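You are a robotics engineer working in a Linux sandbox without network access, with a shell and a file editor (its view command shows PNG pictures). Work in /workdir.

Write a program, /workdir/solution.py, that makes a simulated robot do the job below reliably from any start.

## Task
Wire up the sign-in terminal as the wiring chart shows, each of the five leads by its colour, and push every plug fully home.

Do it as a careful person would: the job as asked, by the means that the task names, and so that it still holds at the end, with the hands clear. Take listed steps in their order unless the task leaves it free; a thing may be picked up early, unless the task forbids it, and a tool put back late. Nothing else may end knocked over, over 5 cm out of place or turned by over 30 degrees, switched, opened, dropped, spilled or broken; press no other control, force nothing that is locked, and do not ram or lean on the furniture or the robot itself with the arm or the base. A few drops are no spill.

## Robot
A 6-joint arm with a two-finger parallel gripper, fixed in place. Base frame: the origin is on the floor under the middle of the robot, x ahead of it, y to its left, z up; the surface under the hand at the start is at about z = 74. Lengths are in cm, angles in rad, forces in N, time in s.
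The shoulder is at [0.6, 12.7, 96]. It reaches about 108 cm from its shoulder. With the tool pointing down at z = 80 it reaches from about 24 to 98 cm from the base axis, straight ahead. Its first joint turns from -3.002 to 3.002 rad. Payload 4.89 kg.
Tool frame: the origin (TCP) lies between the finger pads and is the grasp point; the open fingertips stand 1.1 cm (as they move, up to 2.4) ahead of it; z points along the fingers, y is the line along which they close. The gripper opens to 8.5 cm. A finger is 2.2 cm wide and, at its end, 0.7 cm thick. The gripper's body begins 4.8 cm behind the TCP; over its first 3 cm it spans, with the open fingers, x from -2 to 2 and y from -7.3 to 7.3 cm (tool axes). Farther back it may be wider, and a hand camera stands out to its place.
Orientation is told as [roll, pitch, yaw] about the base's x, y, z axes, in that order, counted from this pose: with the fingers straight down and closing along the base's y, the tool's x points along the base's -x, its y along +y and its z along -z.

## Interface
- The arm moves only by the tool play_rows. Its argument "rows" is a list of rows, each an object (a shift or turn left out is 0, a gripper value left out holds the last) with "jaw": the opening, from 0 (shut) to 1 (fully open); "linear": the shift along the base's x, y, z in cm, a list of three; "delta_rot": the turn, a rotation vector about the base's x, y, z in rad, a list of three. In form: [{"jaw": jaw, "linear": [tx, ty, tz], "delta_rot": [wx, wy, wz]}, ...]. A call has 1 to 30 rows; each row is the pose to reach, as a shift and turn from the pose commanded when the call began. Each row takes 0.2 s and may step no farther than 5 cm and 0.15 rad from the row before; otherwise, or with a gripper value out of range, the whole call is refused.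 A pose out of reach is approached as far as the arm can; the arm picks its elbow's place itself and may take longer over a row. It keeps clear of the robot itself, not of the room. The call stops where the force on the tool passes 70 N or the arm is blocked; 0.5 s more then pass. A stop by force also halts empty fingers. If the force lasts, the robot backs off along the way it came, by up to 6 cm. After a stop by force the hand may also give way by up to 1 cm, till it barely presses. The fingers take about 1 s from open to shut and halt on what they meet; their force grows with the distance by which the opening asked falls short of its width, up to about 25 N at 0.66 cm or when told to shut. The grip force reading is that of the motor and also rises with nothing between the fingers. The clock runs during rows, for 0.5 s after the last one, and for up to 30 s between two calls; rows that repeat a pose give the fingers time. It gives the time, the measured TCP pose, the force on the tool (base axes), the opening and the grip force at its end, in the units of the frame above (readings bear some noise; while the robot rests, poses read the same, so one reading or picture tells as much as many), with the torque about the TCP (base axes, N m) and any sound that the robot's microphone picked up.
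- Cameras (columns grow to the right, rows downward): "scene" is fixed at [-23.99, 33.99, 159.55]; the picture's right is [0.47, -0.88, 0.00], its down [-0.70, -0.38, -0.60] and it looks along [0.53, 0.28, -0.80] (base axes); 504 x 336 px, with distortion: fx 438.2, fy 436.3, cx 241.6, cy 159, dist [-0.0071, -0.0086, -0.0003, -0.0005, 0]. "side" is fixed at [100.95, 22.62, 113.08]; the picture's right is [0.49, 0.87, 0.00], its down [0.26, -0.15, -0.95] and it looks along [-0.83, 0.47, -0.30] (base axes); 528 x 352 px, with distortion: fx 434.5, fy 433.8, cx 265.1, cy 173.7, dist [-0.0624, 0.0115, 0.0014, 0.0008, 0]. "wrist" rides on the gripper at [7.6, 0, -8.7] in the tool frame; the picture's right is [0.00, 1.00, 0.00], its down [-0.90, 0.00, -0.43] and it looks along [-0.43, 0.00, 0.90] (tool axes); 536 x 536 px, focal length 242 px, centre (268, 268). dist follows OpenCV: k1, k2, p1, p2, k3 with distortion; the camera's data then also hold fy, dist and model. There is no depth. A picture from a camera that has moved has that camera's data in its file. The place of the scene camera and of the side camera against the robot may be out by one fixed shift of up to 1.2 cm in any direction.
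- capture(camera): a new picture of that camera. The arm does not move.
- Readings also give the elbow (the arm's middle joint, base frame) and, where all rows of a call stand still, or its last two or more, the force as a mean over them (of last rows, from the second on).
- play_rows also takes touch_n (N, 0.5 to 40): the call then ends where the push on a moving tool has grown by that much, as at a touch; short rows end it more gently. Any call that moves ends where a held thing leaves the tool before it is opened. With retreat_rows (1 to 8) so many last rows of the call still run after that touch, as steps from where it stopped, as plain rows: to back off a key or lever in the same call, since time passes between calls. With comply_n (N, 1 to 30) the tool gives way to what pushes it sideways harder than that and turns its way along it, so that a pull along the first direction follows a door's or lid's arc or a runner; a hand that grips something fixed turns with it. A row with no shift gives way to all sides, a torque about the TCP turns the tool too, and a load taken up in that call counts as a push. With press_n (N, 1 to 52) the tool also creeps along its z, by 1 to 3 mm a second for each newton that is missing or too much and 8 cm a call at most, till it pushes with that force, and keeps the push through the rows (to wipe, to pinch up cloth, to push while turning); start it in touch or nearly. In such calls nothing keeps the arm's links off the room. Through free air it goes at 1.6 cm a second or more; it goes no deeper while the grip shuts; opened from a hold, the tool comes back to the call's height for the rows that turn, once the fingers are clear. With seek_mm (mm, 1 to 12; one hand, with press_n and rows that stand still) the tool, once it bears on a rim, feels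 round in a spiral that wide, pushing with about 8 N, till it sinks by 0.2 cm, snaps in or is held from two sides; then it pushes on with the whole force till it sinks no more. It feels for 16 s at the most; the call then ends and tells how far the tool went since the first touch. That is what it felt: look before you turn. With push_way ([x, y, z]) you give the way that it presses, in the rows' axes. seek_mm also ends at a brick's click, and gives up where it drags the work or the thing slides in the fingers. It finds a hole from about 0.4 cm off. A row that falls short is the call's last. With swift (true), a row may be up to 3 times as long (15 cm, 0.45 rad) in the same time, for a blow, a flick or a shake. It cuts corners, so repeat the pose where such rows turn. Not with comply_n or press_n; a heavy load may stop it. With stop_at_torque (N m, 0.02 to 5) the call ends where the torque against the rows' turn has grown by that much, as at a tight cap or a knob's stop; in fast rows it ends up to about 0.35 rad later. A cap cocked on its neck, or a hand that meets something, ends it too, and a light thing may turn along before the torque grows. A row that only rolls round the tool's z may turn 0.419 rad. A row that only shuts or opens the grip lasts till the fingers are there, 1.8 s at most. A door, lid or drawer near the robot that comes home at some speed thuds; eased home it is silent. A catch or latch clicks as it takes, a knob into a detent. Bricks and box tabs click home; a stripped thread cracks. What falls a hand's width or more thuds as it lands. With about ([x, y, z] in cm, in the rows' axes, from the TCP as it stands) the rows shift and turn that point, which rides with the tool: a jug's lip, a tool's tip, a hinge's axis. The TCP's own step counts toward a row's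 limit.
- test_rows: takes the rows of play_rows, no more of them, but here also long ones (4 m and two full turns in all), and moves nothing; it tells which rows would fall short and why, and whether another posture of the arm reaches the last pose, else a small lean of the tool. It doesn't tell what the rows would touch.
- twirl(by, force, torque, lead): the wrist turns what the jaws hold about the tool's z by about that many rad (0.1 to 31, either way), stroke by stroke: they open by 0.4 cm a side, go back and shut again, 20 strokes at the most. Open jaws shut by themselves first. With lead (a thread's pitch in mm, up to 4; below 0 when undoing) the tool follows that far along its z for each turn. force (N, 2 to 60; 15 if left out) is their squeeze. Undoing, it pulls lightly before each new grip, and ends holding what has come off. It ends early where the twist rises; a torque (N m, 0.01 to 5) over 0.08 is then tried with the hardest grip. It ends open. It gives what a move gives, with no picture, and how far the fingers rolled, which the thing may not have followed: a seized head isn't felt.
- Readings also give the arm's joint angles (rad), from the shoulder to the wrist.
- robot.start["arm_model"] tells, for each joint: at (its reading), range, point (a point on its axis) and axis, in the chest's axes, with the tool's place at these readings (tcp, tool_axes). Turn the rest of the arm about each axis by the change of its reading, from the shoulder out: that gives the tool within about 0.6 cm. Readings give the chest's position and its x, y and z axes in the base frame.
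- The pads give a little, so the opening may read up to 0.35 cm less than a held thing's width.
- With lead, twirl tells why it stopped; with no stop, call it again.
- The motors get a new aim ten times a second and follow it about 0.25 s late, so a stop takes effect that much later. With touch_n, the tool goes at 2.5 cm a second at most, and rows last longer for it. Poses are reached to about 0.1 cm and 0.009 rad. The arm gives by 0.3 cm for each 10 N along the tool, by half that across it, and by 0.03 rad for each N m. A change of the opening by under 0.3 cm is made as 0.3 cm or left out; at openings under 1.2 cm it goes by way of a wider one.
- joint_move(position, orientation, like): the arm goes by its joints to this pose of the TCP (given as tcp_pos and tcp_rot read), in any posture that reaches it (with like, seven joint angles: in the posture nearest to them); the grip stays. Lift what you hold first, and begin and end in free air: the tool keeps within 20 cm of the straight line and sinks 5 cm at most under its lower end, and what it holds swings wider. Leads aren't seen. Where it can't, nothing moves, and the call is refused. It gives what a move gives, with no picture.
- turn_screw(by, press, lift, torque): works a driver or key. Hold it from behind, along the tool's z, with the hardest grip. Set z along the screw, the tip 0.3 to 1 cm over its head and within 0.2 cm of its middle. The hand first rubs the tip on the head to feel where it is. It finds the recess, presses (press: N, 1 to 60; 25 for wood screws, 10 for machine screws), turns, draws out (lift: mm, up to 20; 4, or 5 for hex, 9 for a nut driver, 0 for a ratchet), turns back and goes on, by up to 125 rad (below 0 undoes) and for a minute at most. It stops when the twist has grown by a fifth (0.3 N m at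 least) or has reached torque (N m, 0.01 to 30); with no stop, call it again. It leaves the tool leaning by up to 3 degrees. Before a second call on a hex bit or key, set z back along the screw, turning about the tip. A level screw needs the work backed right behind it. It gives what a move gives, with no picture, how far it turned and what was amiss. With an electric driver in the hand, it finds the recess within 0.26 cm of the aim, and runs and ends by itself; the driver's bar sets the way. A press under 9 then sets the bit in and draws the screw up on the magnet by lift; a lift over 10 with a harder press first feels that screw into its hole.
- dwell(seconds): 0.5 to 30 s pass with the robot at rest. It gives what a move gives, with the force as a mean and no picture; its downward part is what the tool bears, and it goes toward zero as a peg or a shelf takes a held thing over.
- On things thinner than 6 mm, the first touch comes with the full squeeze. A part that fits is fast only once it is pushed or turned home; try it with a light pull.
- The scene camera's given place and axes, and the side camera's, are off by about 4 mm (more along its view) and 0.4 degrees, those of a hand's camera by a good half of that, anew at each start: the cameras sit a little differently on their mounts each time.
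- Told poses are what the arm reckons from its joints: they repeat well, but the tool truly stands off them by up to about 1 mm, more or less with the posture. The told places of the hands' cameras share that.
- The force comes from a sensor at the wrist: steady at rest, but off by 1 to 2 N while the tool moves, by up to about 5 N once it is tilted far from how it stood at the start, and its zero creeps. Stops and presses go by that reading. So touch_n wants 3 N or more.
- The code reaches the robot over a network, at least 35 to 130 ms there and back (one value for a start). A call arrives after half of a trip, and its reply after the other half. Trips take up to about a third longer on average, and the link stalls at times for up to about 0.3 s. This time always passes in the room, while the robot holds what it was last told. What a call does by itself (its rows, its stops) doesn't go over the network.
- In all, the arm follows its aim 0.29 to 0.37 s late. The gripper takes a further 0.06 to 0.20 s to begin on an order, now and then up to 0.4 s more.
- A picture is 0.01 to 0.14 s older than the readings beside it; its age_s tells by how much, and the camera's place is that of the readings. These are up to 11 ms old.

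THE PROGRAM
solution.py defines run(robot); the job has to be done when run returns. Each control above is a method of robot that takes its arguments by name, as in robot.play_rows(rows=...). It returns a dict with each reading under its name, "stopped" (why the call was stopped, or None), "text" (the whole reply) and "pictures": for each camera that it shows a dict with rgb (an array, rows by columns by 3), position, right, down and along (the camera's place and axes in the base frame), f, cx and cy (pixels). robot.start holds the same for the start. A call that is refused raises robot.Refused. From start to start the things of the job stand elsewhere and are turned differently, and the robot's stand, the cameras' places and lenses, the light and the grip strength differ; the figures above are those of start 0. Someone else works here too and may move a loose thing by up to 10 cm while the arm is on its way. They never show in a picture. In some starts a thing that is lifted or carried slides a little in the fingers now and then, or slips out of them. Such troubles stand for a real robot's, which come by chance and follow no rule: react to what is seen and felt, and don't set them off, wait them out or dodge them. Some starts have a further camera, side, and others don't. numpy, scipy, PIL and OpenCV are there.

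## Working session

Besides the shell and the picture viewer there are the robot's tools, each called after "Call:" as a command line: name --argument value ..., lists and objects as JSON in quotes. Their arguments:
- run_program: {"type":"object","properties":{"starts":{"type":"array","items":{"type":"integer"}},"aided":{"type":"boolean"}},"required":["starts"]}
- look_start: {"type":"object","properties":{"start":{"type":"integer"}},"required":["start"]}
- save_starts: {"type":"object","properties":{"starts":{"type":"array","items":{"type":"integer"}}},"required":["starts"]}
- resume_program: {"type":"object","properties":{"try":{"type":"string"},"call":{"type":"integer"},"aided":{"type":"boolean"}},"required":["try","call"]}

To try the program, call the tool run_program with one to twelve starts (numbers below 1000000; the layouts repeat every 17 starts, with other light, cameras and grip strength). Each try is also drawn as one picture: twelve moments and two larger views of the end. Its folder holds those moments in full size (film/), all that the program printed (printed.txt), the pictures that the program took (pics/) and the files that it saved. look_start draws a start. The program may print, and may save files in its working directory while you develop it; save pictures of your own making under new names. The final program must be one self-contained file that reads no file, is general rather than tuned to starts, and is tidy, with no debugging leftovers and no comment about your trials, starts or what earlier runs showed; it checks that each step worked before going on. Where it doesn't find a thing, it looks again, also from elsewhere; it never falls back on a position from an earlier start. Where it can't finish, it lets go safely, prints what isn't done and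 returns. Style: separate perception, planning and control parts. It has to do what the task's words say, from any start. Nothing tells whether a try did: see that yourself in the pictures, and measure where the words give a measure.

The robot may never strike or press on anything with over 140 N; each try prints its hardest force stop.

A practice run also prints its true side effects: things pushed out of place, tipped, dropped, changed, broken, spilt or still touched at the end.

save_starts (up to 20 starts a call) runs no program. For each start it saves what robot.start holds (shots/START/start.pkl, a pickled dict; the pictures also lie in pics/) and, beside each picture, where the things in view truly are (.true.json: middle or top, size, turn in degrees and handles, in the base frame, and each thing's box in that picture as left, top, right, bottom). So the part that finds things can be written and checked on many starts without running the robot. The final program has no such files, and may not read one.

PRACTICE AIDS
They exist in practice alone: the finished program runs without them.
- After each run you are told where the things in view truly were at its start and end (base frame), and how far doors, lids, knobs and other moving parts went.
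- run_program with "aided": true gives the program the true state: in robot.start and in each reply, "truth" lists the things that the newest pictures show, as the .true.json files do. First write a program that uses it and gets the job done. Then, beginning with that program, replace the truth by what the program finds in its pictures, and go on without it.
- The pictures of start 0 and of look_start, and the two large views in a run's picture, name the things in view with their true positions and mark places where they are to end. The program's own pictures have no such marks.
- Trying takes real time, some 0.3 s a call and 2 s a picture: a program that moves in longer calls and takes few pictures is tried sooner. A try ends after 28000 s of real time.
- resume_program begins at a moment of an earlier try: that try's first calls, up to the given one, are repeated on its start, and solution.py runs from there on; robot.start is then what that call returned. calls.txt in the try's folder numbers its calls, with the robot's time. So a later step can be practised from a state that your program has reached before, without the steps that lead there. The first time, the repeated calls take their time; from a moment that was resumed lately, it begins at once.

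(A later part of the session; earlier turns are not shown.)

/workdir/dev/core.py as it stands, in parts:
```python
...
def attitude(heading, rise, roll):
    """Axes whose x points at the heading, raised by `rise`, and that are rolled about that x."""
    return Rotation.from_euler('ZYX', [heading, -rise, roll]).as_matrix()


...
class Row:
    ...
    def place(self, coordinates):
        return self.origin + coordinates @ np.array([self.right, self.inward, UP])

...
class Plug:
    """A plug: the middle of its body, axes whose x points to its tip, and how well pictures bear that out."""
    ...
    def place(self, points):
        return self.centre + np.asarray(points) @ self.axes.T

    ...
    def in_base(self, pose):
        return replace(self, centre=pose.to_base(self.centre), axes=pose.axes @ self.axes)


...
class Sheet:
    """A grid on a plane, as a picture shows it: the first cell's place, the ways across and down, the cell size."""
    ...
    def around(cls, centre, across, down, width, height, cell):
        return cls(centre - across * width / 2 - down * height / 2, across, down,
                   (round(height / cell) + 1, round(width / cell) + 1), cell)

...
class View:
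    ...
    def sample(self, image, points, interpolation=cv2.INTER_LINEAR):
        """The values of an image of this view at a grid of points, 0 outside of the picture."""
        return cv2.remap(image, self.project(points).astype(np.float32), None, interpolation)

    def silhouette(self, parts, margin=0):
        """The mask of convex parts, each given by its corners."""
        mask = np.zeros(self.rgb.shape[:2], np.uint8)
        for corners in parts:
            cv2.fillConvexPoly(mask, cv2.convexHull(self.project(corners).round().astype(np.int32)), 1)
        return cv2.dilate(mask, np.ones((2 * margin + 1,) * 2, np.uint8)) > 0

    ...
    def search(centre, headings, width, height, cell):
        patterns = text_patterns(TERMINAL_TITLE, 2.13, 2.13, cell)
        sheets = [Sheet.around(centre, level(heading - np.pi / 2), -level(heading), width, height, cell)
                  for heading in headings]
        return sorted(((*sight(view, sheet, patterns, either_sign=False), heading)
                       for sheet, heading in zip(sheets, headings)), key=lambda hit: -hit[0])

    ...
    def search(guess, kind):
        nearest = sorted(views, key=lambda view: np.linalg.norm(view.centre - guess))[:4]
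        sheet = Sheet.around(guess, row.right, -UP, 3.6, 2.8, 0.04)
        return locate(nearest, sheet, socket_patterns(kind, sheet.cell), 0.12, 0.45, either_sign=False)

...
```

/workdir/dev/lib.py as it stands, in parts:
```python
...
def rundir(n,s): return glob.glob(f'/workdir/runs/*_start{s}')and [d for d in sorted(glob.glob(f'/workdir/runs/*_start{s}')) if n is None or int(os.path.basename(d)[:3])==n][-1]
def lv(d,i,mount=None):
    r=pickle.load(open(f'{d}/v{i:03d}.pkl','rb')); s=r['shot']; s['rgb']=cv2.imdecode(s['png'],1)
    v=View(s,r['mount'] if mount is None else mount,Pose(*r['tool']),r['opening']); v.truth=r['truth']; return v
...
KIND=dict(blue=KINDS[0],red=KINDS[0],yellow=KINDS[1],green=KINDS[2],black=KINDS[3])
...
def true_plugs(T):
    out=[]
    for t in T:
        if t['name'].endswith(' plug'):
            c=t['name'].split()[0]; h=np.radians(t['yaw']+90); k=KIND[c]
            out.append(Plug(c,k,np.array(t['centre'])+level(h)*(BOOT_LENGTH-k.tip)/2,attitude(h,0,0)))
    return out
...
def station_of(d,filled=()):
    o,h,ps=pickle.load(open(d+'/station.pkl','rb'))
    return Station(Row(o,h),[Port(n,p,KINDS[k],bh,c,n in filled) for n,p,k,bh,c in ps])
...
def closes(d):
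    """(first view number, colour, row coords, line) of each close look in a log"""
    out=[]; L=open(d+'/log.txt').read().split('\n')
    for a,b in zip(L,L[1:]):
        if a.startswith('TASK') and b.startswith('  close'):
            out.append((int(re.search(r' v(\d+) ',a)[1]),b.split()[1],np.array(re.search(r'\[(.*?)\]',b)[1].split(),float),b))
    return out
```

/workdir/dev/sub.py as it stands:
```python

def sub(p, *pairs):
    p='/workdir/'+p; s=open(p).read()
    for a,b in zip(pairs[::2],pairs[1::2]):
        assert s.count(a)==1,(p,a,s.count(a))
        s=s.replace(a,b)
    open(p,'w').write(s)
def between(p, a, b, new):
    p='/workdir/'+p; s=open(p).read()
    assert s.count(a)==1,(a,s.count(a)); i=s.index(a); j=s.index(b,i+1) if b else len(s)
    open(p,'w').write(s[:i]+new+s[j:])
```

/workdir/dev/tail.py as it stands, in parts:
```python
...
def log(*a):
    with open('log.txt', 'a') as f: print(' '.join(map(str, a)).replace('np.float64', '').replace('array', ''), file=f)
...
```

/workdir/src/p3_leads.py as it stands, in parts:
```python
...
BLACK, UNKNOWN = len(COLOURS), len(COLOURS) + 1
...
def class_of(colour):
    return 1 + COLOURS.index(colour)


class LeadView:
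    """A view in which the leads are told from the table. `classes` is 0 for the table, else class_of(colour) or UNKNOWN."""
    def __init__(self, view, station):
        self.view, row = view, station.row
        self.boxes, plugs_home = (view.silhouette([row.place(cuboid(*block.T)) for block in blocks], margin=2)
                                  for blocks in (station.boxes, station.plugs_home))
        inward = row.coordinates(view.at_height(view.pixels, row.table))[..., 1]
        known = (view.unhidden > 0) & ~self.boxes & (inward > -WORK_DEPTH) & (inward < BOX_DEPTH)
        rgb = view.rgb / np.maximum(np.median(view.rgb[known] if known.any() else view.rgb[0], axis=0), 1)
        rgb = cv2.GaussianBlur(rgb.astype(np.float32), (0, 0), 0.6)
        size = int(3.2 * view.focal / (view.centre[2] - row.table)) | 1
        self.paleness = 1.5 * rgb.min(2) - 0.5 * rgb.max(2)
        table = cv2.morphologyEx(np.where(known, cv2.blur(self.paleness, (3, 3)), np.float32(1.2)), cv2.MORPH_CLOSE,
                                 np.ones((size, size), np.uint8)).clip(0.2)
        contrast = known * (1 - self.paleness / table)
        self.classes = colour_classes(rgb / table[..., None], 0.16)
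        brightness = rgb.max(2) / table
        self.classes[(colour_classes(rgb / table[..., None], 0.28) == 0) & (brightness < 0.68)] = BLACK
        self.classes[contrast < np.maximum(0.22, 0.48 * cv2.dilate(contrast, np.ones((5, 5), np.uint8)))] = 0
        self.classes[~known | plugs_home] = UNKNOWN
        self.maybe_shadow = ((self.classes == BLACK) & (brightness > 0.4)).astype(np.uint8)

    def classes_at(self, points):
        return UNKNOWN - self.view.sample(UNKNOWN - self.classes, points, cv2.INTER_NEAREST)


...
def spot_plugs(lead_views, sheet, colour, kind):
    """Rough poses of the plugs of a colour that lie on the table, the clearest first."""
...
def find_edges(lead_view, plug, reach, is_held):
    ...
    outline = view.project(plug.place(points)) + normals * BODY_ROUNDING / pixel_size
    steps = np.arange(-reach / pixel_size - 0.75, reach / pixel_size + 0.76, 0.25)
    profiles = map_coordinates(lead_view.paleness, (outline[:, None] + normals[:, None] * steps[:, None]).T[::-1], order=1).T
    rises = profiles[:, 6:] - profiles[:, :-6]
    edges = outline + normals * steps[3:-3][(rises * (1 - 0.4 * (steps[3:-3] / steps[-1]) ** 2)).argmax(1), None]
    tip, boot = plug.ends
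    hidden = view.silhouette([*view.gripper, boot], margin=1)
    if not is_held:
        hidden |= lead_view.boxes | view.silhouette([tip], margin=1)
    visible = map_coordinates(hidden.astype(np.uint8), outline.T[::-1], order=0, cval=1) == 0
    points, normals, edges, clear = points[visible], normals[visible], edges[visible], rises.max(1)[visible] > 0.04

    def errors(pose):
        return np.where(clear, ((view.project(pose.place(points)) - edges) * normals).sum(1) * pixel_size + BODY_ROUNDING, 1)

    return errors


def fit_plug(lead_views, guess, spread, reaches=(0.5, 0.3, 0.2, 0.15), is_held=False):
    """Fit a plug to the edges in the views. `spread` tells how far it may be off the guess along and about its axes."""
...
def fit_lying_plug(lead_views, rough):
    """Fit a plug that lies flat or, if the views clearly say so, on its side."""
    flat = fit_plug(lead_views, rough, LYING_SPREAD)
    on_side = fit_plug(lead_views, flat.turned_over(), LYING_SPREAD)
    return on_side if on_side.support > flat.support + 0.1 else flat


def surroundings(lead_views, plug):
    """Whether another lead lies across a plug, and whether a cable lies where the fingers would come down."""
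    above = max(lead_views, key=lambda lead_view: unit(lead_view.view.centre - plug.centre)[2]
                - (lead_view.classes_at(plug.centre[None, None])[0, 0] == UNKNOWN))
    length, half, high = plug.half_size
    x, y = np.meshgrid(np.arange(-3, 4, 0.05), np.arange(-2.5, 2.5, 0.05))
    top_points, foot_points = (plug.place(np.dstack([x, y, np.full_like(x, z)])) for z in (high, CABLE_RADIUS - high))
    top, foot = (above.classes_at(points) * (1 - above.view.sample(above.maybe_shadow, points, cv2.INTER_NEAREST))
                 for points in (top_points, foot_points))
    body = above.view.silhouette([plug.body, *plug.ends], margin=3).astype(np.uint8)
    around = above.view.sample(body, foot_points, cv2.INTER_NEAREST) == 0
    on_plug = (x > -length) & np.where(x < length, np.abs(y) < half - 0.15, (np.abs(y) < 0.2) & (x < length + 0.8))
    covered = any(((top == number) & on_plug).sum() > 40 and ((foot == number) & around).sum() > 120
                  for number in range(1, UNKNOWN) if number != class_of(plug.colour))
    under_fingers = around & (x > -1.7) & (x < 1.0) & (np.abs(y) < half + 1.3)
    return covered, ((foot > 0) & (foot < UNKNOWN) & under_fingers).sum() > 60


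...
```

View /workdir/v/a.png

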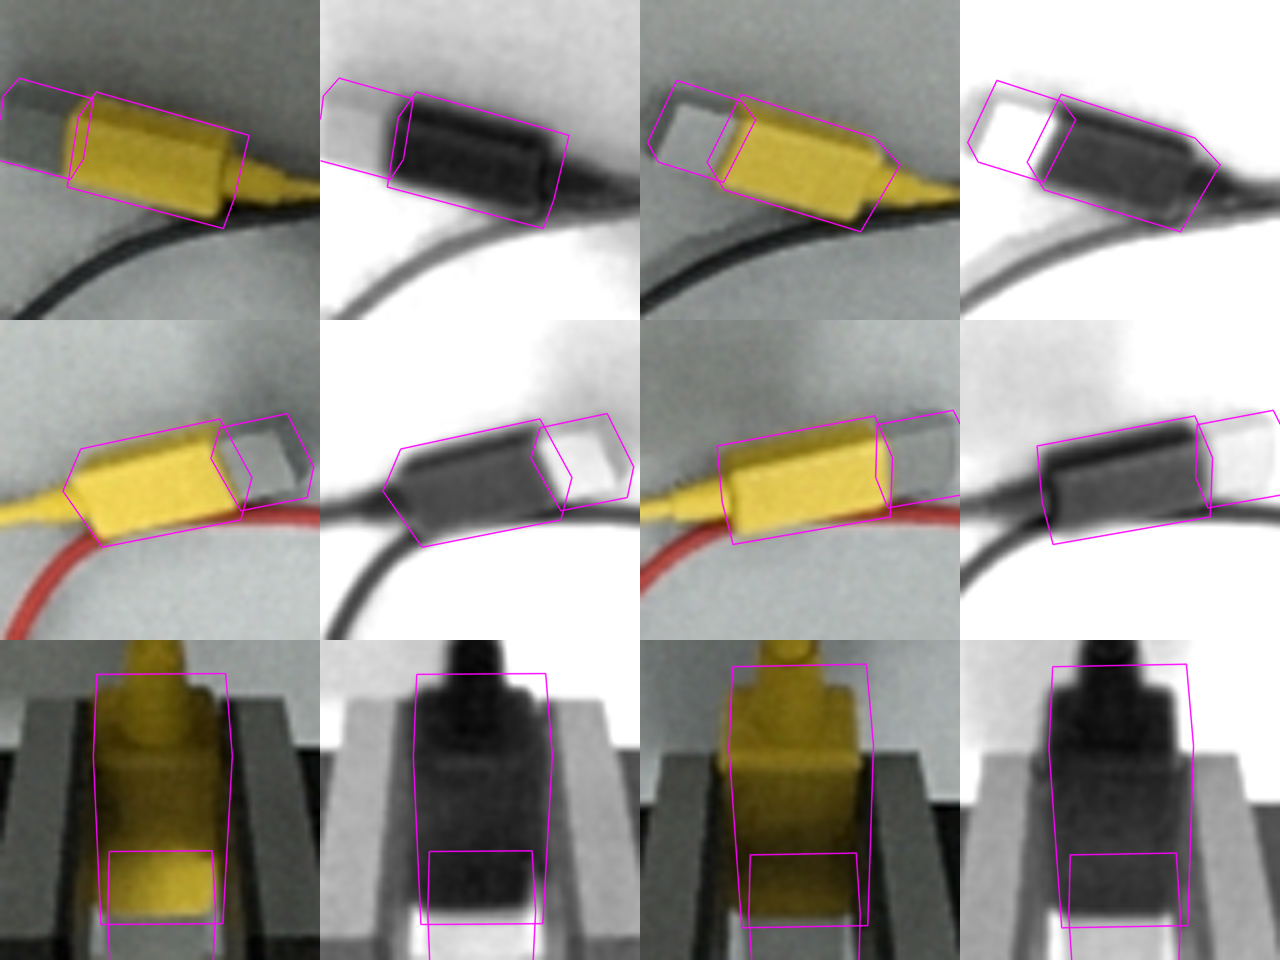

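```bash
cd /workdir/dev; python - <<'E'
from sub import *
sub('src/p3_leads.py','''        hidden |= lead_view.boxes | view.silhouette([tip], margin=1)
''','''        hidden |= lead_view.boxes | view.silhouette([tip], margin=1) | lead_view.near_others(plug.colour, 0.2 / pixel_size)
''','''        self.maybe_shadow = ((self.classes == BLACK) & (brightness > 0.4)).astype(np.uint8)
''','''        self.sure_classes = self.classes * ((self.classes != BLACK) | (brightness < 0.4))
''','''    def classes_at(self, points):
        return UNKNOWN - self.view.sample(UNKNOWN - self.classes, points, cv2.INTER_NEAREST)
''','''    def classes_at(self, points, sure=False):
        """The classes at a grid of points; if they have to be sure, without the black that may be a shadow."""
        return UNKNOWN - self.view.sample(UNKNOWN - (self.sure_classes if sure else self.classes), points, cv2.INTER_NEAREST)

    def near_others(self, colour, radius):
        """The mask of the pixels within a radius of the leads of other colours."""
        others = ~np.isin(self.sure_classes, (0, class_of(colour), UNKNOWN))
        others = cv2.morphologyEx(others.astype(np.uint8), cv2.MORPH_OPEN, np.ones((2, 2), np.uint8))
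        return cv2.distanceTransform(1 - others, cv2.DIST_L2, 3) <= radius
''','''    top, foot = (above.classes_at(points) * (1 - above.view.sample(above.maybe_shadow, points, cv2.INTER_NEAREST))
                 for points in (top_points, foot_points))
''','''    top, foot = above.classes_at(top_points, sure=True), above.classes_at(foot_points, sure=True)
''')
E
cat > t8.py <<'E'
from lib import *
H=[]
for n,s in ((9,0),(9,9),(16,0),(16,9),(16,3),(16,12)):
  d=rundir(n,s); st=station_of(d); L=[l for l in open(d+'/log.txt').read().split('\n') if not l.startswith('  inhand')]
  for k,l in enumerate(L):
    if l[:8] in('  take x','  pick x') and L[k+1].startswith('  held') and 's0.00' not in L[k+1]:
        x,z,lean=[float(a) for a in re.match(r'  .... x(\S+) z(\S+) lean(\S+)',l).groups()]; lean=np.radians(lean)
        i=int(re.search(r' v(\d+)',L[k+1])[1])-1; v=lv(d,i)
        t=min([t for t in v.truth if t['name'].endswith(' plug')],key=lambda t:np.linalg.norm(t['centre']-v.tool.position)); c=t['name'].split()[0]
        if abs(t['yaw'])>5: continue
        co,si=np.cos(lean),np.sin(lean)
        g=Plug(c,KIND[c],np.array([x,0,z]),np.array([[-co,0,-si],[0,1,0],[si,0,-co]])).in_base(v.tool)
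        rise=np.radians(t['tilt']-90); tip=np.array(t['centre'])+attitude(np.pi/2,rise,0)[:,0]*(3.8+KIND[c].tip)/2
        H.append((LeadView(v,st),g,rise,tip)); del H[-1][0].view.__dict__['pixels']
print(len(H))
for sp in ([.3,.03,.3,.02,.12,.02],[.3,.15,.3,.03,.12,.03],[.15,.15,.15,.03,.15,.03],[.08,.15,.15,.03,.15,.03],[.05,.15,.1,.03,.15,.03]):
    E=[]
    for l,g,rise,tip in H:
        p=fit_plug([l],g,np.array(sp),is_held=True); E.append([np.degrees(p.rise-rise),*(p.tip-tip)[1:],np.degrees(g.rise-rise),(g.tip-tip)[2],p.support])
    E=np.array(E); print(sp,'rise,tip y,z,guess rise,z,s',E.mean(0),E.std(0),np.abs(E).max(0))
E
python t8.py; cat > t9.py <<'E'
from lib import *
E=[]
for n,s in ((16,0),(16,9),(16,3),(16,12)):
  d=rundir(n,s); st=station_of(d)
  for i,c,uvw,line in closes(d):
    lvs=[LeadView(lv(d,j),st) for j in range(i,i+3)]
    t=min([p for p in true_plugs(lvs[2].view.truth) if p.colour==c],key=lambda p:np.linalg.norm(p.centre-st.row.place(uvw)))
    if 'h180' in line or 'tilt 90' not in line: continue
    sheet=Sheet.around(t.centre,st.row.right,-st.row.inward,12,12,.1)
    r=min(spot_plugs(lvs,sheet,c,KIND[c]),key=lambda p:np.linalg.norm(p.centre-t.centre))
    p=fit_lying_plug(lvs,r); e=(p.centre-t.centre)@p.axes
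    old=np.array(re.search(r'err \[(.*?)\]',line)[1].split(),float)
    E.append([*e,*old,np.degrees(p.rise),p.support])
    if np.abs(e).max()>.16 or p.support<.8 or p.on_side: print(s,i,c,np.array(E[-1]),p.on_side,line[-50:])
E=np.array(E); print(E.mean(0),E.std(0))
E
python t9.py
```

```text
74
[0.3, 0.03, 0.3, 0.02, 0.12, 0.02] rise,tip y,z,guess rise,z,s [-0.37  0.07 -0.04 -0.11 -0.01  0.98] [1.18 0.07 0.08 1.89 0.13 0.07] [5.32 0.31 0.3  6.05 0.44 1.  ]
[0.3, 0.15, 0.3, 0.03, 0.12, 0.03] rise,tip y,z,guess rise,z,s [-0.35  0.06 -0.04 -0.11 -0.01  0.98] [1.18 0.07 0.08 1.89 0.13 0.07] [5.04 0.29 0.29 6.05 0.44 1.  ]
[0.15, 0.15, 0.15, 0.03, 0.15, 0.03] rise,tip y,z,guess rise,z,s [-0.45  0.06 -0.04 -0.11 -0.01  0.98] [1.23 0.07 0.08 1.89 0.13 0.07] [5.58 0.29 0.28 6.05 0.44 1.  ]
[0.08, 0.15, 0.15, 0.03, 0.15, 0.03] rise,tip y,z,guess rise,z,s [-0.44  0.06 -0.04 -0.11 -0.01  0.98] [1.27 0.08 0.08 1.89 0.13 0.07] [5.48 0.43 0.29 6.05 0.44 1.  ]
[0.05, 0.15, 0.1, 0.03, 0.15, 0.03] rise,tip y,z,guess rise,z,s [-0.55  0.06 -0.04 -0.11 -0.01  0.98] [1.28 0.08 0.09 1.89 0.13 0.07] [5.62 0.44 0.4  6.05 0.44 1.  ]
0 83 yellow [-0.01  0.06  0.18 -0.    0.06  0.17 -1.65  0.81] False  0.17] h-1 tilt 90 z[74.0, 75.2] cov/beside [0, 1]
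0 104 yellow [ 0.02  0.06  0.08 -0.08  0.08  0.04 -1.79  0.79] False  0.04] h-2 tilt 90 z[74.0, 75.2] cov/beside [0, 1]
12 26 yellow [ 0.22  0.21 -0.12  0.22  0.22 -0.12 -2.8   0.97] False  -0.12] h2 tilt 90 z[74.0, 75.2] cov/beside [0, 0]
12 54 green [-0.43 -0.04  0.06 -0.43 -0.04  0.06  1.    1.  ] False .06] h-179 tilt 90 z[74.0, 75.2] cov/beside [0, 0]
12 61 green [-0.1   0.32 -0.12 -0.1   0.32 -0.13 -3.12  0.94] False 0.13] h-82 tilt 90 z[74.0, 75.4] cov/beside [0, 0]
[-0.01  0.02  0.03 -0.01  0.02  0.03 -0.21  0.97] [0.1  0.09 0.07 0.1  0.09 0.07 1.12 0.05]
```

```bash
cd /workdir && ls && wc -l src/*.py && cat build.sh && cat src/p0_head.py src/p1_model.py
```

```text
__pycache__
build.sh
dev
pics
runs
shots
solution.py
src
start0
v
   19 src/p0_head.py
  271 src/p1_model.py
  370 src/p2_survey.py
  210 src/p3_leads.py
  217 src/p4_plan.py
   87 src/p5_control.py
  261 src/p6_job.py
 1435 total
#!/bin/sh
# ./build.sh dev [extra]  -> solution.py with logging tail ; ./build.sh -> clean
cd /workdir
cat src/p*.py > solution.py
if [ "$1" = dev ]; then cat dev/tail.py $2 >> solution.py; fi
python -m py_compile solution.py && wc -l solution.py
"""Wire up the sign-in terminal as its wiring chart shows.

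The hand camera is calibrated on the scene, the chart and the labels are read and the ports are measured. Then, plug
by plug: look over the table, pick a plug that lies free (or pull one free), check how it sits in the fingers and push
it home. At the end every port is inspected. Lengths are in cm, angles in rad, forces in N, all in the base frame.
"""
import itertools
from dataclasses import dataclass, field, replace
from enum import Enum
from functools import cached_property, lru_cache

import cv2
import numpy as np
from scipy.ndimage import map_coordinates
from scipy.optimize import least_squares, linear_sum_assignment
from scipy.sparse.csgraph import dijkstra
from scipy.spatial.distance import cdist
from scipy.spatial.transform import Rotation


# ======================================================================================================================
# Models of the robot and of the equipment
# ======================================================================================================================

UP = np.array([0.0, 0.0, 1.0])
TOOL_DOWN = np.diag([-1.0, 1.0, -1.0])
CAMERA_IN_TOOL = np.array([7.6, 0.0, -8.7])
CAMERA_TILT = 0.445
FULL_OPENING = 8.5
PAD_HALF_WIDTH = 1.1
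PAD_THICKNESS = 0.75
ROUGH_TABLE_HEIGHT = 74.0

TERMINAL_TITLE = 'SIGN-IN TERMINAL'
TERMINAL_LABELS = ('PRINTER', 'READER', 'CHIME', 'NET', 'POWER')
DEVICE_NAMES = ('BADGE PRINTER', 'CARD READER', 'DOOR CHIME', 'NETWORK BOX', 'POWER PACK')
HUES = {'red': 2, 'yellow': 50, 'green': 130, 'blue': 217}
COLOURS = (*HUES, 'black')
TERMINAL_HEIGHT = 6.0
TERMINAL_HALF_WIDTH = 12.5
TITLE_SETBACK = 2.0
BOX_HALF_WIDTH, BOX_DEPTH = 5.4, 12.0
CHART_NEAREST, CHART_HEIGHT = 9.0, 32.0
PORT_HEIGHT = 3.0
LABEL_HEIGHT = 4.9
BODY_LENGTH, BODY_HEIGHT, BODY_ROUNDING = 2.8, 1.2, 0.24
BOOT_LENGTH = 1.0
SEAT_GAP = 0.1
CABLE_RADIUS = 0.2
CABLE_LENGTH = 40.0


@dataclass(frozen=True)
class Kind:
    """A kind of connector: the size of its socket, the width of the plug's body and the length of its tip."""
    socket: tuple
    is_round: bool
    width: float
    tip: float


KINDS = (Kind((1.3, 0.52), False, 1.7, 0.9), Kind((1.25, 0.87), False, 1.4, 1.3),
         Kind((0.42, 0.42), True, 1.4, 1.4), Kind((0.62, 0.62), True, 1.4, 1.0))


class JobError(Exception):
    """The job cannot go on."""


def unit(vector):
    return vector / np.linalg.norm(vector, axis=-1, keepdims=True)


def level(heading):
    """The horizontal unit vector at this heading."""
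    return np.array([np.cos(heading), np.sin(heading), 0.0])


def nearest_turn(angle, reference):
    """The angle plus the whole turns that bring it nearest to the reference."""
    return reference + (angle - reference + np.pi) % (2 * np.pi) - np.pi


def attitude(heading, rise, roll):
    """Axes whose x points at the heading, raised by `rise`, and that are rolled about that x."""
    return Rotation.from_euler('ZYX', [heading, -rise, roll]).as_matrix()


def cuboid(xs, ys, zs):
    return np.array(list(itertools.product(xs, ys, zs)), float)


@dataclass(frozen=True)
class Pose:
    """A pose of the tool. The hand camera looks along the heading; with a lean the fingers point that way too."""
    position: np.ndarray
    heading: float
    lean: float = 0.0
    roll: float = 0.0

    @cached_property
    def axes(self):
        return attitude(self.heading, self.lean, self.roll) @ TOOL_DOWN

    def to_base(self, points):
        return self.position + np.asarray(points) @ self.axes.T

    def to_tool(self, points):
        return (np.asarray(points) - self.position) @ self.axes

    @classmethod
    def of(cls, reading):
        """The measured pose. The first and the last joint tell which turn of the heading it is."""
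        roll, pitch, yaw = reading['tcp_rot']
        joints = reading['joint angles']
        return cls(np.array(reading['tcp_pos']), nearest_turn(yaw, joints[0] - joints[-1]), -pitch, roll)

    def shifted(self, shift):
        return replace(self, position=self.position + shift)

    def placing(self, in_tool, at):
        """This attitude, moved so that a point of the tool lies at the given place."""
        return replace(self, position=at - self.axes @ in_tool)

    def towards(self, other, share):
        return Pose(*(a + (b - a) * share for a, b in zip((self.position, self.heading, self.lean, self.roll),
                                                          (other.position, other.heading, other.lean, other.roll))))


def fingertip(opening):
    """How far the fingertips stand ahead of the TCP at this opening."""
    return np.sqrt(5.75 ** 2 - (opening / 2 - 0.55) ** 2) - 3.28


def gripper_parts(opening):
    """The corners of convex parts that enclose the gripper, in the tool frame."""
    half, tip = opening / 2, fingertip(opening)
    swing = 0.8 * (1 - opening / FULL_OPENING)
    knuckle = (3.06 + 3.15 * np.cos(swing) + 0.38 * np.sin(swing), -8.35 + 3.15 * np.sin(swing))
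    finger = [cuboid((-PAD_HALF_WIDTH, PAD_HALF_WIDTH), (half, half + PAD_THICKNESS), (tip - 3.8, tip)),
              cuboid((-0.9, 0.9), (half, half + 1.45), (tip - 3.8, tip - 1.0)),
              np.vstack([cuboid((-1.4, 1.4), (half, half + 1.6), (tip - 3.6,)),
                         cuboid((-1.4, 1.4), (half, half + 3.2), (tip - 4.7, tip - 5.7))]),
              np.vstack([cuboid((-2, 2), (half + 0.1, half + 1.45), (tip - 3.8, tip - 5)),
                         cuboid((-2, 2), (0.6, 2), (-7.75,))]),
              np.vstack([cuboid((-1.2, 1.2), (half + 1.9, half + 3.2), (tip - 5.1,)),
                         cuboid((-1.2, 1.2), (3, knuckle[0] + 0.7), (knuckle[1] - 0.7, knuckle[1] + 0.3))])]
    return finger + [part * [1, -1, 1] for part in finger] + [cuboid((-3.2, 3.2), (-3.8, 3.8), (-8.5, -6.2))]


@dataclass(frozen=True)
class Row:
    """The line of the box fronts: its middle on the table, and the heading that points into the fronts."""
    origin: np.ndarray
    heading: float

    @property
    def inward(self):
        return level(self.heading)

    @property
    def right(self):
        return level(self.heading - np.pi / 2)

    @property
    def table(self):
        return self.origin[2]

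    def point(self, right, inward, up):
        return self.origin + right * self.right + inward * self.inward + up * UP

    def place(self, coordinates):
        return self.origin + coordinates @ np.array([self.right, self.inward, UP])

    def coordinates(self, points):
        return (np.asarray(points) - self.origin) @ np.array([self.right, self.inward, UP]).T


@dataclass(frozen=True)
class Plug:
    """A plug: the middle of its body, axes whose x points to its tip, and how well pictures bear that out."""
    colour: str
    kind: Kind
    centre: np.ndarray
    axes: np.ndarray
    support: float = 0.0
    on_side: bool = False

    @property
    def heading(self):
        return np.arctan2(self.axes[1, 0], self.axes[0, 0])

    @property
    def rise(self):
        return np.arcsin(self.axes[2, 0])

    @property
    def width(self):
        return BODY_HEIGHT if self.on_side else self.kind.width

    @property
    def height(self):
        return self.kind.width if self.on_side else BODY_HEIGHT

    @property
    def half_size(self):
        return np.array([BODY_LENGTH, self.width, self.height]) / 2

    @property
    def front(self):
        return self.place([BODY_LENGTH / 2, 0, 0])

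    @property
    def tip(self):
        return self.place([BODY_LENGTH / 2 + self.kind.tip, 0, 0])

    @property
    def body(self):
        return self.place(cuboid((-1, 1), (-1, 1), (-1, 1)) * self.half_size)

    @property
    def ends(self):
        """The corners of two convex parts that enclose the tip and the boot."""
        across, high = np.outer(self.kind.socket, (-0.5, 0.5))[::-1 if self.on_side else 1]
        return [self.place(cuboid(BODY_LENGTH / 2 + np.array([0, self.kind.tip]), across, high)),
                self.place(cuboid(-BODY_LENGTH / 2 - np.array([0, BOOT_LENGTH]), (-0.3, 0.3), (-0.3, 0.3)))]

    def place(self, points):
        return self.centre + np.asarray(points) @ self.axes.T

    def turned_over(self):
        """The plug as it would lie on the next face of its body."""
        return replace(self, on_side=not self.on_side, centre=self.place([0, 0, (self.width - self.height) / 2]))

    def clearance(self, points):
        return (np.abs((points - self.centre) @ self.axes) - self.half_size).max(1).min()

    def in_tool(self, pose):
        return replace(self, centre=pose.to_tool(self.centre), axes=pose.axes.T @ self.axes)

    def in_base(self, pose):
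        return replace(self, centre=pose.to_base(self.centre), axes=pose.axes @ self.axes)


@dataclass(eq=False)
class Port:
    """A socket, the height of its box, the colour that the chart gives it and whether it has its plug."""
    name: str
    position: np.ndarray
    kind: Kind
    box_height: float
    colour: str
    filled: bool = False


@dataclass(frozen=True)
class Station:
    """The row of boxes with their ports."""
    row: Row
    ports: list

    def seated(self, port):
        """The port's plug as it stands when it is fully home."""
        return Plug(port.colour, port.kind, port.position - (SEAT_GAP + BODY_LENGTH / 2) * self.row.inward,
                    attitude(self.row.heading, 0, 0))

    def open_ports(self, colour):
        """The ports that still want a plug of this colour, from left to right."""
        return sorted((port for port in self.ports if port.colour == colour and not port.filled),
                      key=lambda port: port.position @ self.row.right)

    @cached_property
    def boxes(self):
        """Blocks that enclose the boxes, each as its lowest and highest row coordinates."""
        return [np.array([(right - BOX_HALF_WIDTH, 0, 0), (right + BOX_HALF_WIDTH, BOX_DEPTH, port.box_height)])
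                for port in self.ports for right in self.row.coordinates(port.position)[:1]]

    @property
    def plugs_home(self):
        """Blocks that enclose the plugs in the ports."""
        return [self.row.coordinates(port.position) + np.array([(-port.kind.width, -2 * (BODY_LENGTH + BOOT_LENGTH), -BODY_HEIGHT),
                                                                (port.kind.width, 0, BODY_HEIGHT)]) / 2
                for port in self.ports if port.filled]

    def clearance(self, points):
        """The least distance of the points from those blocks and from the room that the chart may take."""
        points = self.row.coordinates(points)
        chart = np.array([(-100, CHART_NEAREST, 0), (100, 100, CHART_HEIGHT)])
        return min(np.maximum(low - points, points - high).max(1).min()
                   for low, high in (*self.boxes, *self.plugs_home, chart))
```

```bash
cd /workdir && cat src/p5_control.py src/p6_job.py
```

```text
# ======================================================================================================================
# Control
# ======================================================================================================================

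class Push(Enum):
    HOME, ON_RIM, FAILED = range(3)


class Hand:
    """The gripper with its camera. Every move starts from the measured pose, so that errors do not add up."""
    ROWS_PER_CALL = 20
    GIVE = 0.018

    def __init__(self, robot):
        self.robot, self.reading = robot, robot.start
        self.mount = np.zeros(6)

    @property
    def pose(self):
        return Pose.of(self.reading)

    @property
    def opening(self):
        return self.reading['gripper_width']

    def move(self, target, step=4.0, turn=0.13, opening=None, **options):
        """Go straight to a pose, by at most `step` and `turn` a row. Tells whether the tool got there."""
        start = self.pose
        swing = np.linalg.norm([target.heading - start.heading, target.lean - start.lean, target.roll - start.roll])
        count = int(max(np.linalg.norm(target.position - start.position) / step, swing / turn)) + 1
        poses = [start.towards(target, min(number / count, 1)) for number in range(1, count + 2)]
        jaw = {} if opening is None else {'jaw': opening / FULL_OPENING}
        for chunk in np.array_split(poses, len(poses) // self.ROWS_PER_CALL + 1):
            base = self.pose
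            rows = [{'linear': (pose.position - base.position).tolist(),
                     'delta_rot': Rotation.from_matrix(pose.axes @ base.axes.T).as_rotvec().tolist(), **jaw}
                    for pose in chunk]
            self.reading = self.robot.play_rows(rows=rows, **options)
            if self.reading['stopped'] or np.linalg.norm(self.pose.position - chunk[-1].position) > 0.7:
                return False
        return abs(self.pose.heading - target.heading) < 0.05

    def shift(self, shift, **options):
        return self.move(self.pose.shifted(shift), **options)

    def feel_towards(self, target, force=4.0):
        """Go slowly to a pose. Tells whether the tool got there without touching anything."""
        return self.move(target, step=0.4, touch_n=force)

    def set_opening(self, opening):
        self.reading = self.robot.play_rows(rows=[{'jaw': opening / FULL_OPENING}] * 3)

    def holds(self, plug):
        return abs(self.opening - plug.width) < 0.1

    def nudge(self, shift):
        """Shift the aim a little, also against a load."""
        self.reading = self.robot.play_rows(rows=[{'linear': shift.tolist()}] * 2)

    def push(self, direction, home, rim_force):
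        """Push a held plug straight on in small steps, and ease off again. Tells how that ended.

        A socket gives way as the force grows and ends with a snap; its rim does not give at all."""
        at_rest, outcome = self.reading['wrist_force'] @ direction, None
        light_depth, snapped = -np.inf, False
        while outcome is None:
            self.nudge(0.12 * direction)
            depth = (self.pose.position - home.position) @ direction
            force = at_rest - self.reading['wrist_force'] @ direction
            snapped = snapped or self.heard_snap
            light_depth = depth if force < 6.5 else light_depth
            if snapped:
                outcome = Push.HOME if force > 16 or depth > 0.7 else None
            elif force > rim_force and depth - light_depth < 0.09 and depth < -0.45:
                outcome = Push.ON_RIM
            elif force > 32 or depth > 0.7 or self.reading['stopped']:
                outcome = Push.FAILED
        self.nudge(-self.GIVE * force * direction)
        return outcome

    @property
    def heard_snap(self):
        return any(line.startswith('heard') and 'snap' in line for line in self.reading['text'].splitlines())

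    def look(self):
        return View(self.robot.capture(camera='wrist')['pictures']['wrist'], self.mount, self.pose, self.opening)

# ======================================================================================================================
# The job
# ======================================================================================================================

# Viewpoints: the camera's row coordinates, then the tool's heading off the row's, its lean and its roll.
CHART_VIEWPOINTS = ((5, -15, 24, 0.0, 1.0, 0.0), (-7, -16, 22, -0.1, 1.05, 0.0))
STATION_VIEWPOINTS = ((-22, -16, 27, 0.3, 0.45, 0.0), (-36, -16, 26, -0.1, 0.45, 0.2), (-34, -17, 14, -0.3, 0.6, 0.0),
                      (-20, -17, 14, 0.35, 0.6, -0.25), (-7, -17, 13, -0.3, 0.65, 0.25), (7, -17, 13, 0.3, 0.65, -0.25),
                      (20, -17, 14, -0.35, 0.6, 0.25), (33, -17, 14, 0.2, 0.6, 0.0), (31, -17, 25, -0.1, 0.45, 0.0),
                      (17, -14, 27, -0.3, 0.3, 0.3), (0, -10, 38, 0.0, -0.15, 0.0))
TABLE_VIEWPOINTS = ((21, -22, 36, 0.0, 0.05, 0.0), (-21, -22, 36, 0.0, 0.05, 0.0))
CLOSE_OFFSETS = ((-7, -10), (7, -10), (0, 0))
SEARCH_OFFSETS = ((0, 0), (0, -0.28), (0, 0.28), (0.24, -0.14), (-0.24, -0.14), (0.24, 0.14), (-0.24, 0.14), (0, -0.55), (0, 0.55))


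class Job:
    """Leads the hand through the work, and checks each step before the next."""
    MOST_TASKS = 36
    SEARCH_HEIGHT, TRAVEL_HEIGHT, CARRY_HEIGHT = 38.0, 11.5, 5.0

    def __init__(self, robot):
        self.robot, self.hand, self.arm = robot, Hand(robot), Arm(robot.start)
        self.row = self.station = self.planner = self.overview = None
        self.setbacks = dict.fromkeys(COLOURS, 0)

    def do(self):
        self.find_row()
        self.survey()
        for _ in range(self.MOST_TASKS):
            if all(port.filled for port in self.station.ports) and self.inspect():
                return
            self.overview = Overview([self.look_at_leads(viewpoint) for viewpoint in TABLE_VIEWPOINTS], self.station)
            task = self.planner.next_task(self.overview, self.setbacks)
            if task.draw_first:
                worked = self.draw_out(task.port.colour, task.plug)
            else:
                worked = self.connect(task.plug, task.port)
            if task.port.filled:
                self.setbacks[task.port.colour] = 0
            elif not worked or self.setbacks[task.port.colour] % 3 == 2:
                self.setbacks[task.port.colour] += 1
        raise JobError('too many attempts')

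    # Looking

    def travel(self, pose, opening=None):
        """Go to a pose by a way that is clear of the boxes and the leads."""
        def raised(low):
            return low.shifted(max(self.row.table + self.TRAVEL_HEIGHT - low.position[2], 0) * UP)

        if raised(self.hand.pose).position[2] > self.hand.pose.position[2] + 1:
            self.hand.move(raised(self.hand.pose), step=3)
        there = self.hand.move(raised(pose), opening=opening)
        return there and (raised(pose).position[2] < pose.position[2] + 0.1 or self.hand.move(pose, step=2))

    def look_from(self, viewpoint):
        *coordinates, turn, lean, roll = viewpoint
        place = self.row.point(*coordinates)
        pose = self.arm.turned_to(place, self.row.heading + turn, lean, roll).placing(CAMERA_IN_TOOL, place)
        self.travel(self.arm.within_reach(pose))
        return self.hand.look()

    def look_at_leads(self, viewpoint):
        return LeadView(self.look_from(viewpoint), self.station)

    def look_closely(self, place):
        right, inward, _ = self.row.coordinates(place)
        return [self.look_at_leads((right + across, min(inward + ahead, -3), 21, 0, 0.15, 0)) for across, ahead in CLOSE_OFFSETS]

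    def find_row(self):
        """Find the terminal from above: over the leads as the fixed camera shows them, then all round."""
        height = ROUGH_TABLE_HEIGHT + self.SEARCH_HEIGHT
        spot = colourful_spot(View(self.robot.start['pictures']['scene']))
        places = [60 * level(azimuth) for azimuth in (0.9, 1.6, 0.2, -0.6, -1.4)]
        self.hand.shift(max(height - self.hand.pose.position[2], 0) * UP, opening=FULL_OPENING)
        for place, turn in itertools.product(([] if spot is None else [spot]) + places, (0, 0.7, -0.7)):
            place = np.array([*place[:2], height])
            self.hand.move(self.arm.within_reach(self.arm.turned_to(place, self.arm.azimuth(place) + turn, 0.3)))
            self.row = find_terminal(self.hand.look())
            if self.row:
                return
        raise JobError('the terminal is not in sight')

    def survey(self):
        """Calibrate the camera, read the chart and measure the ports; look again from elsewhere while something is missing."""
        self.travel(self.arm.turned_to(self.row.point(0, -10, self.SEARCH_HEIGHT), self.row.heading, 0.3))
        chart_views, views, wiring = [], [], None
        for offset in ((0, 0, 0), (4, -2, 1), (-4, 1, 2), (8, -4, 0)):
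            def look_from_all(viewpoints):
                return [self.look_from(np.add(viewpoint, (*offset, 0, 0, 0))) for viewpoint in viewpoints]

            chart_views = chart_views if wiring else look_from_all(CHART_VIEWPOINTS)
            views += look_from_all(STATION_VIEWPOINTS)
            mount = calibrate_mount(chart_views + views[-len(STATION_VIEWPOINTS):])
            if mount is None:
                continue
            self.hand.mount = mount
            chart_views, views = ([view.remounted(mount) for view in group] for group in (chart_views, views))
            wiring = wiring or read_wiring(chart_views, self.row)
            self.station = wiring and find_station(chart_views + views, self.row, wiring)
            if self.station:
                self.row, self.planner = self.station.row, Planner(self.arm, self.station)
                return
        raise JobError('not all ports were found' if wiring else 'the chart could not be read')

    def inspect(self):
        """Look at every port from above, and push home a plug that stands out. Tells whether all were right."""
        ports, faults = sorted(self.station.ports, key=lambda port: port.position @ self.row.right), []
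        for pair in zip(ports[::2], ports[1::2]):
            right = np.mean([self.row.coordinates(port.position)[0] for port in pair])
            lead_views = [self.look_at_leads((right + across, -4, 21, 0, 0.15, 0)) for across in (-3, 3)]
            for port in pair:
                seated = self.station.seated(port)
                plug = max((fit_plug(lead_views, replace(seated, on_side=on_side), SEATED_SPREAD)
                            for on_side in {False, port.kind.is_round}), key=lambda plug: plug.support)
                if plug.support < 0.6 or (seated.centre - plug.centre) @ self.row.inward > 0.2:
                    faults.append((port, plug))
        for port, plug in faults:
            port.filled = False
            port.filled = plug.support >= 0.6 and self.push_again(plug, port)
        return not faults

    # Handling

    def grasp(self, grip):
        """Come down on a grip from just above it and shut the fingers. Tells whether they came low enough."""
        self.hand.move(grip.pose.shifted(1.5 * UP), step=2)
        self.hand.feel_towards(grip.pose)
        if self.hand.pose.position[2] > grip.pose.position[2] + 0.4:
            return False
        self.hand.set_opening(0)
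        return True

    def let_go(self):
        self.hand.set_opening(min(max(self.hand.opening + 0.9, 1.6), FULL_OPENING))
        self.hand.shift(-5 * self.hand.pose.axes[:, 2], step=1.5)

    def pick(self, plug, grip):
        """Shut the fingers on a plug if it is still in its place. Gives it in the tool frame, or None."""
        if not self.travel(grip.pose.shifted(6 * UP), grip.opening):
            return None
        last_look = fit_plug([LeadView(self.hand.look(), self.station)], plug, LYING_SPREAD / 10, reaches=(0.3, 0.2))
        if last_look.support < 0.5 or np.linalg.norm(last_look.centre - plug.centre) > 0.25 or not self.grasp(grip):
            return None
        plug = min(plug, plug.turned_over(), key=lambda plug: abs(plug.width - self.hand.opening))
        if not self.hand.holds(plug):
            self.let_go()
            return None
        return squared(plug.in_tool(self.hand.pose))

    def take(self, rough, port):
        """Measure a loose plug and pick it; draw it into the open if it does not lie free. Gives what `pick` gives."""
        lead_views = self.look_closely(rough.centre)
        sheet = Sheet.around(rough.centre, self.row.right, -self.row.inward, 12, 12, 0.1)
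        plugs = spot_plugs(lead_views, sheet, rough.colour, rough.kind)
        if not plugs:
            return None
        plug = fit_lying_plug(lead_views, min(plugs, key=lambda plug: np.linalg.norm(plug.centre - rough.centre)))
        others = [other for other in self.overview.plugs if other is not rough]
        grip = plug.support > 0.6 and self.planner.plug_grip(plug, port, lead_views, others)
        if not grip:
            self.draw_out(plug.colour, plug)
            return None
        return self.pick(plug, grip)

    def connect(self, rough, port):
        """Take a plug and push it home in its port; lay it down again if that fails. Tells whether it is home."""
        held = self.take(rough, port)
        if held is None:
            return False
        self.hand.shift(self.CARRY_HEIGHT * UP, step=1.5)
        stand_off = port.position - 9 * self.row.inward + (self.CARRY_HEIGHT - PORT_HEIGHT) * UP
        for rim_force in (12, 18) if port.kind.is_round or not held.on_side else ():
            if not (self.hand.move(self.planner.pose_for(held, stand_off), step=2, turn=0.1) and self.hand.holds(held)):
                break
            held = self.measure_held(held)
            home = self.planner.home_pose(held, port)
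            if held.support < 0.5 or home is None:
                break
            port.filled = self.insert(home, held, rim_force)
            if port.filled:
                self.let_go()
                return True
        self.lay_down(held, port)
        return False

    def measure_held(self, held):
        """How the plug sits in the fingers now."""
        plug = fit_plug([LeadView(self.hand.look(), self.station)], held.in_base(self.hand.pose), HELD_SPREAD, is_held=True)
        return squared(plug.in_tool(self.hand.pose))

    def insert(self, home, held, rim_force):
        """Push the held plug into its port, trying round it where the tip meets the rim. Tells whether it is home."""
        inward = self.row.inward
        in_front = home.shifted(-(held.kind.tip + 0.25) * inward)
        outcome = Push.FAILED
        if self.hand.move(in_front.shifted(-1.5 * inward), step=1.5):
            for right, up in SEARCH_OFFSETS:
                self.hand.move(in_front.shifted(right * self.row.right + up * UP), step=0.4)
                outcome = self.hand.push(inward, home, rim_force) if self.hand.holds(held) else Push.FAILED
                if outcome != Push.ON_RIM:
                    break
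                self.hand.shift(-0.5 * inward, step=0.25)
        if outcome != Push.HOME:
            self.hand.shift(-3 * inward, step=0.4)
        return outcome == Push.HOME

    def push_again(self, plug, port):
        """Push home a plug that stands in its port."""
        grip = self.planner.seated_grip(plug)
        held = grip and self.pick(plug, grip)
        if held is None:
            return False
        home = self.hand.pose.shifted((self.station.seated(port).centre - plug.centre) @ self.row.inward * self.row.inward)
        outcome = self.hand.push(self.row.inward, home, np.inf)
        self.let_go()
        return True

    def lay_down(self, held, port):
        if self.hand.opening > 0.2:
            pose = self.planner.resting_pose(held, port, self.overview)
            self.hand.move(pose.shifted(2.5 * UP), step=2, turn=0.1)
            self.hand.feel_towards(pose)
        self.let_go()

    def draw_out(self, colour, plug):
        """Draw a plug into the open by its cable. Tells whether the cable was moved."""
        end = plug.centre if plug else self.planner.lead_end(self.overview, colour)
        if end is None:
            return False
        sheet = replace(self.overview.sheet, corner=self.overview.sheet.corner - (BODY_HEIGHT / 2 - CABLE_RADIUS) * UP)
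        plan = self.planner.draw(spot_cable(self.overview.lead_views, sheet, colour), end, colour, self.overview)
        right, inward, _ = self.row.coordinates(plan[0].pose.position if plan else end)
        sheet = Sheet.around(self.row.point(right, inward, CABLE_RADIUS), self.row.right, -self.row.inward, 20, 16, 0.08)
        plan = self.planner.draw(spot_cable(self.look_closely(sheet.points.mean((0, 1))), sheet, colour), end, colour, self.overview)
        if plan is None:
            return False
        grip, goal = plan
        if not (self.travel(grip.pose.shifted(6 * UP), grip.opening) and self.grasp(grip)):
            return False
        moved = (self.hand.opening > 0.05 and self.hand.shift(1.5 * UP, step=1)
                 and self.hand.move(goal.shifted(1.5 * UP), step=1, turn=0.1, touch_n=6))
        self.hand.feel_towards(replace(self.hand.pose, position=np.array([*self.hand.pose.position[:2], goal.position[2] + 0.4])))
        self.let_go()
        return moved

    def withdraw(self):
        """Leave the hand empty and clear of everything."""
        if self.row:
            self.look_from((0, -25, 30, 0, 0.3, 0))


def run(robot):
    job = Job(robot)
    try:
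        job.do()
    except (JobError, robot.Refused) as error:
        ports = [port.name for port in job.station.ports if not port.filled] if job.station else ['all']
        print(f'Not done ({error}). Ports without their plug: {", ".join(ports)}')
    job.withdraw()
```

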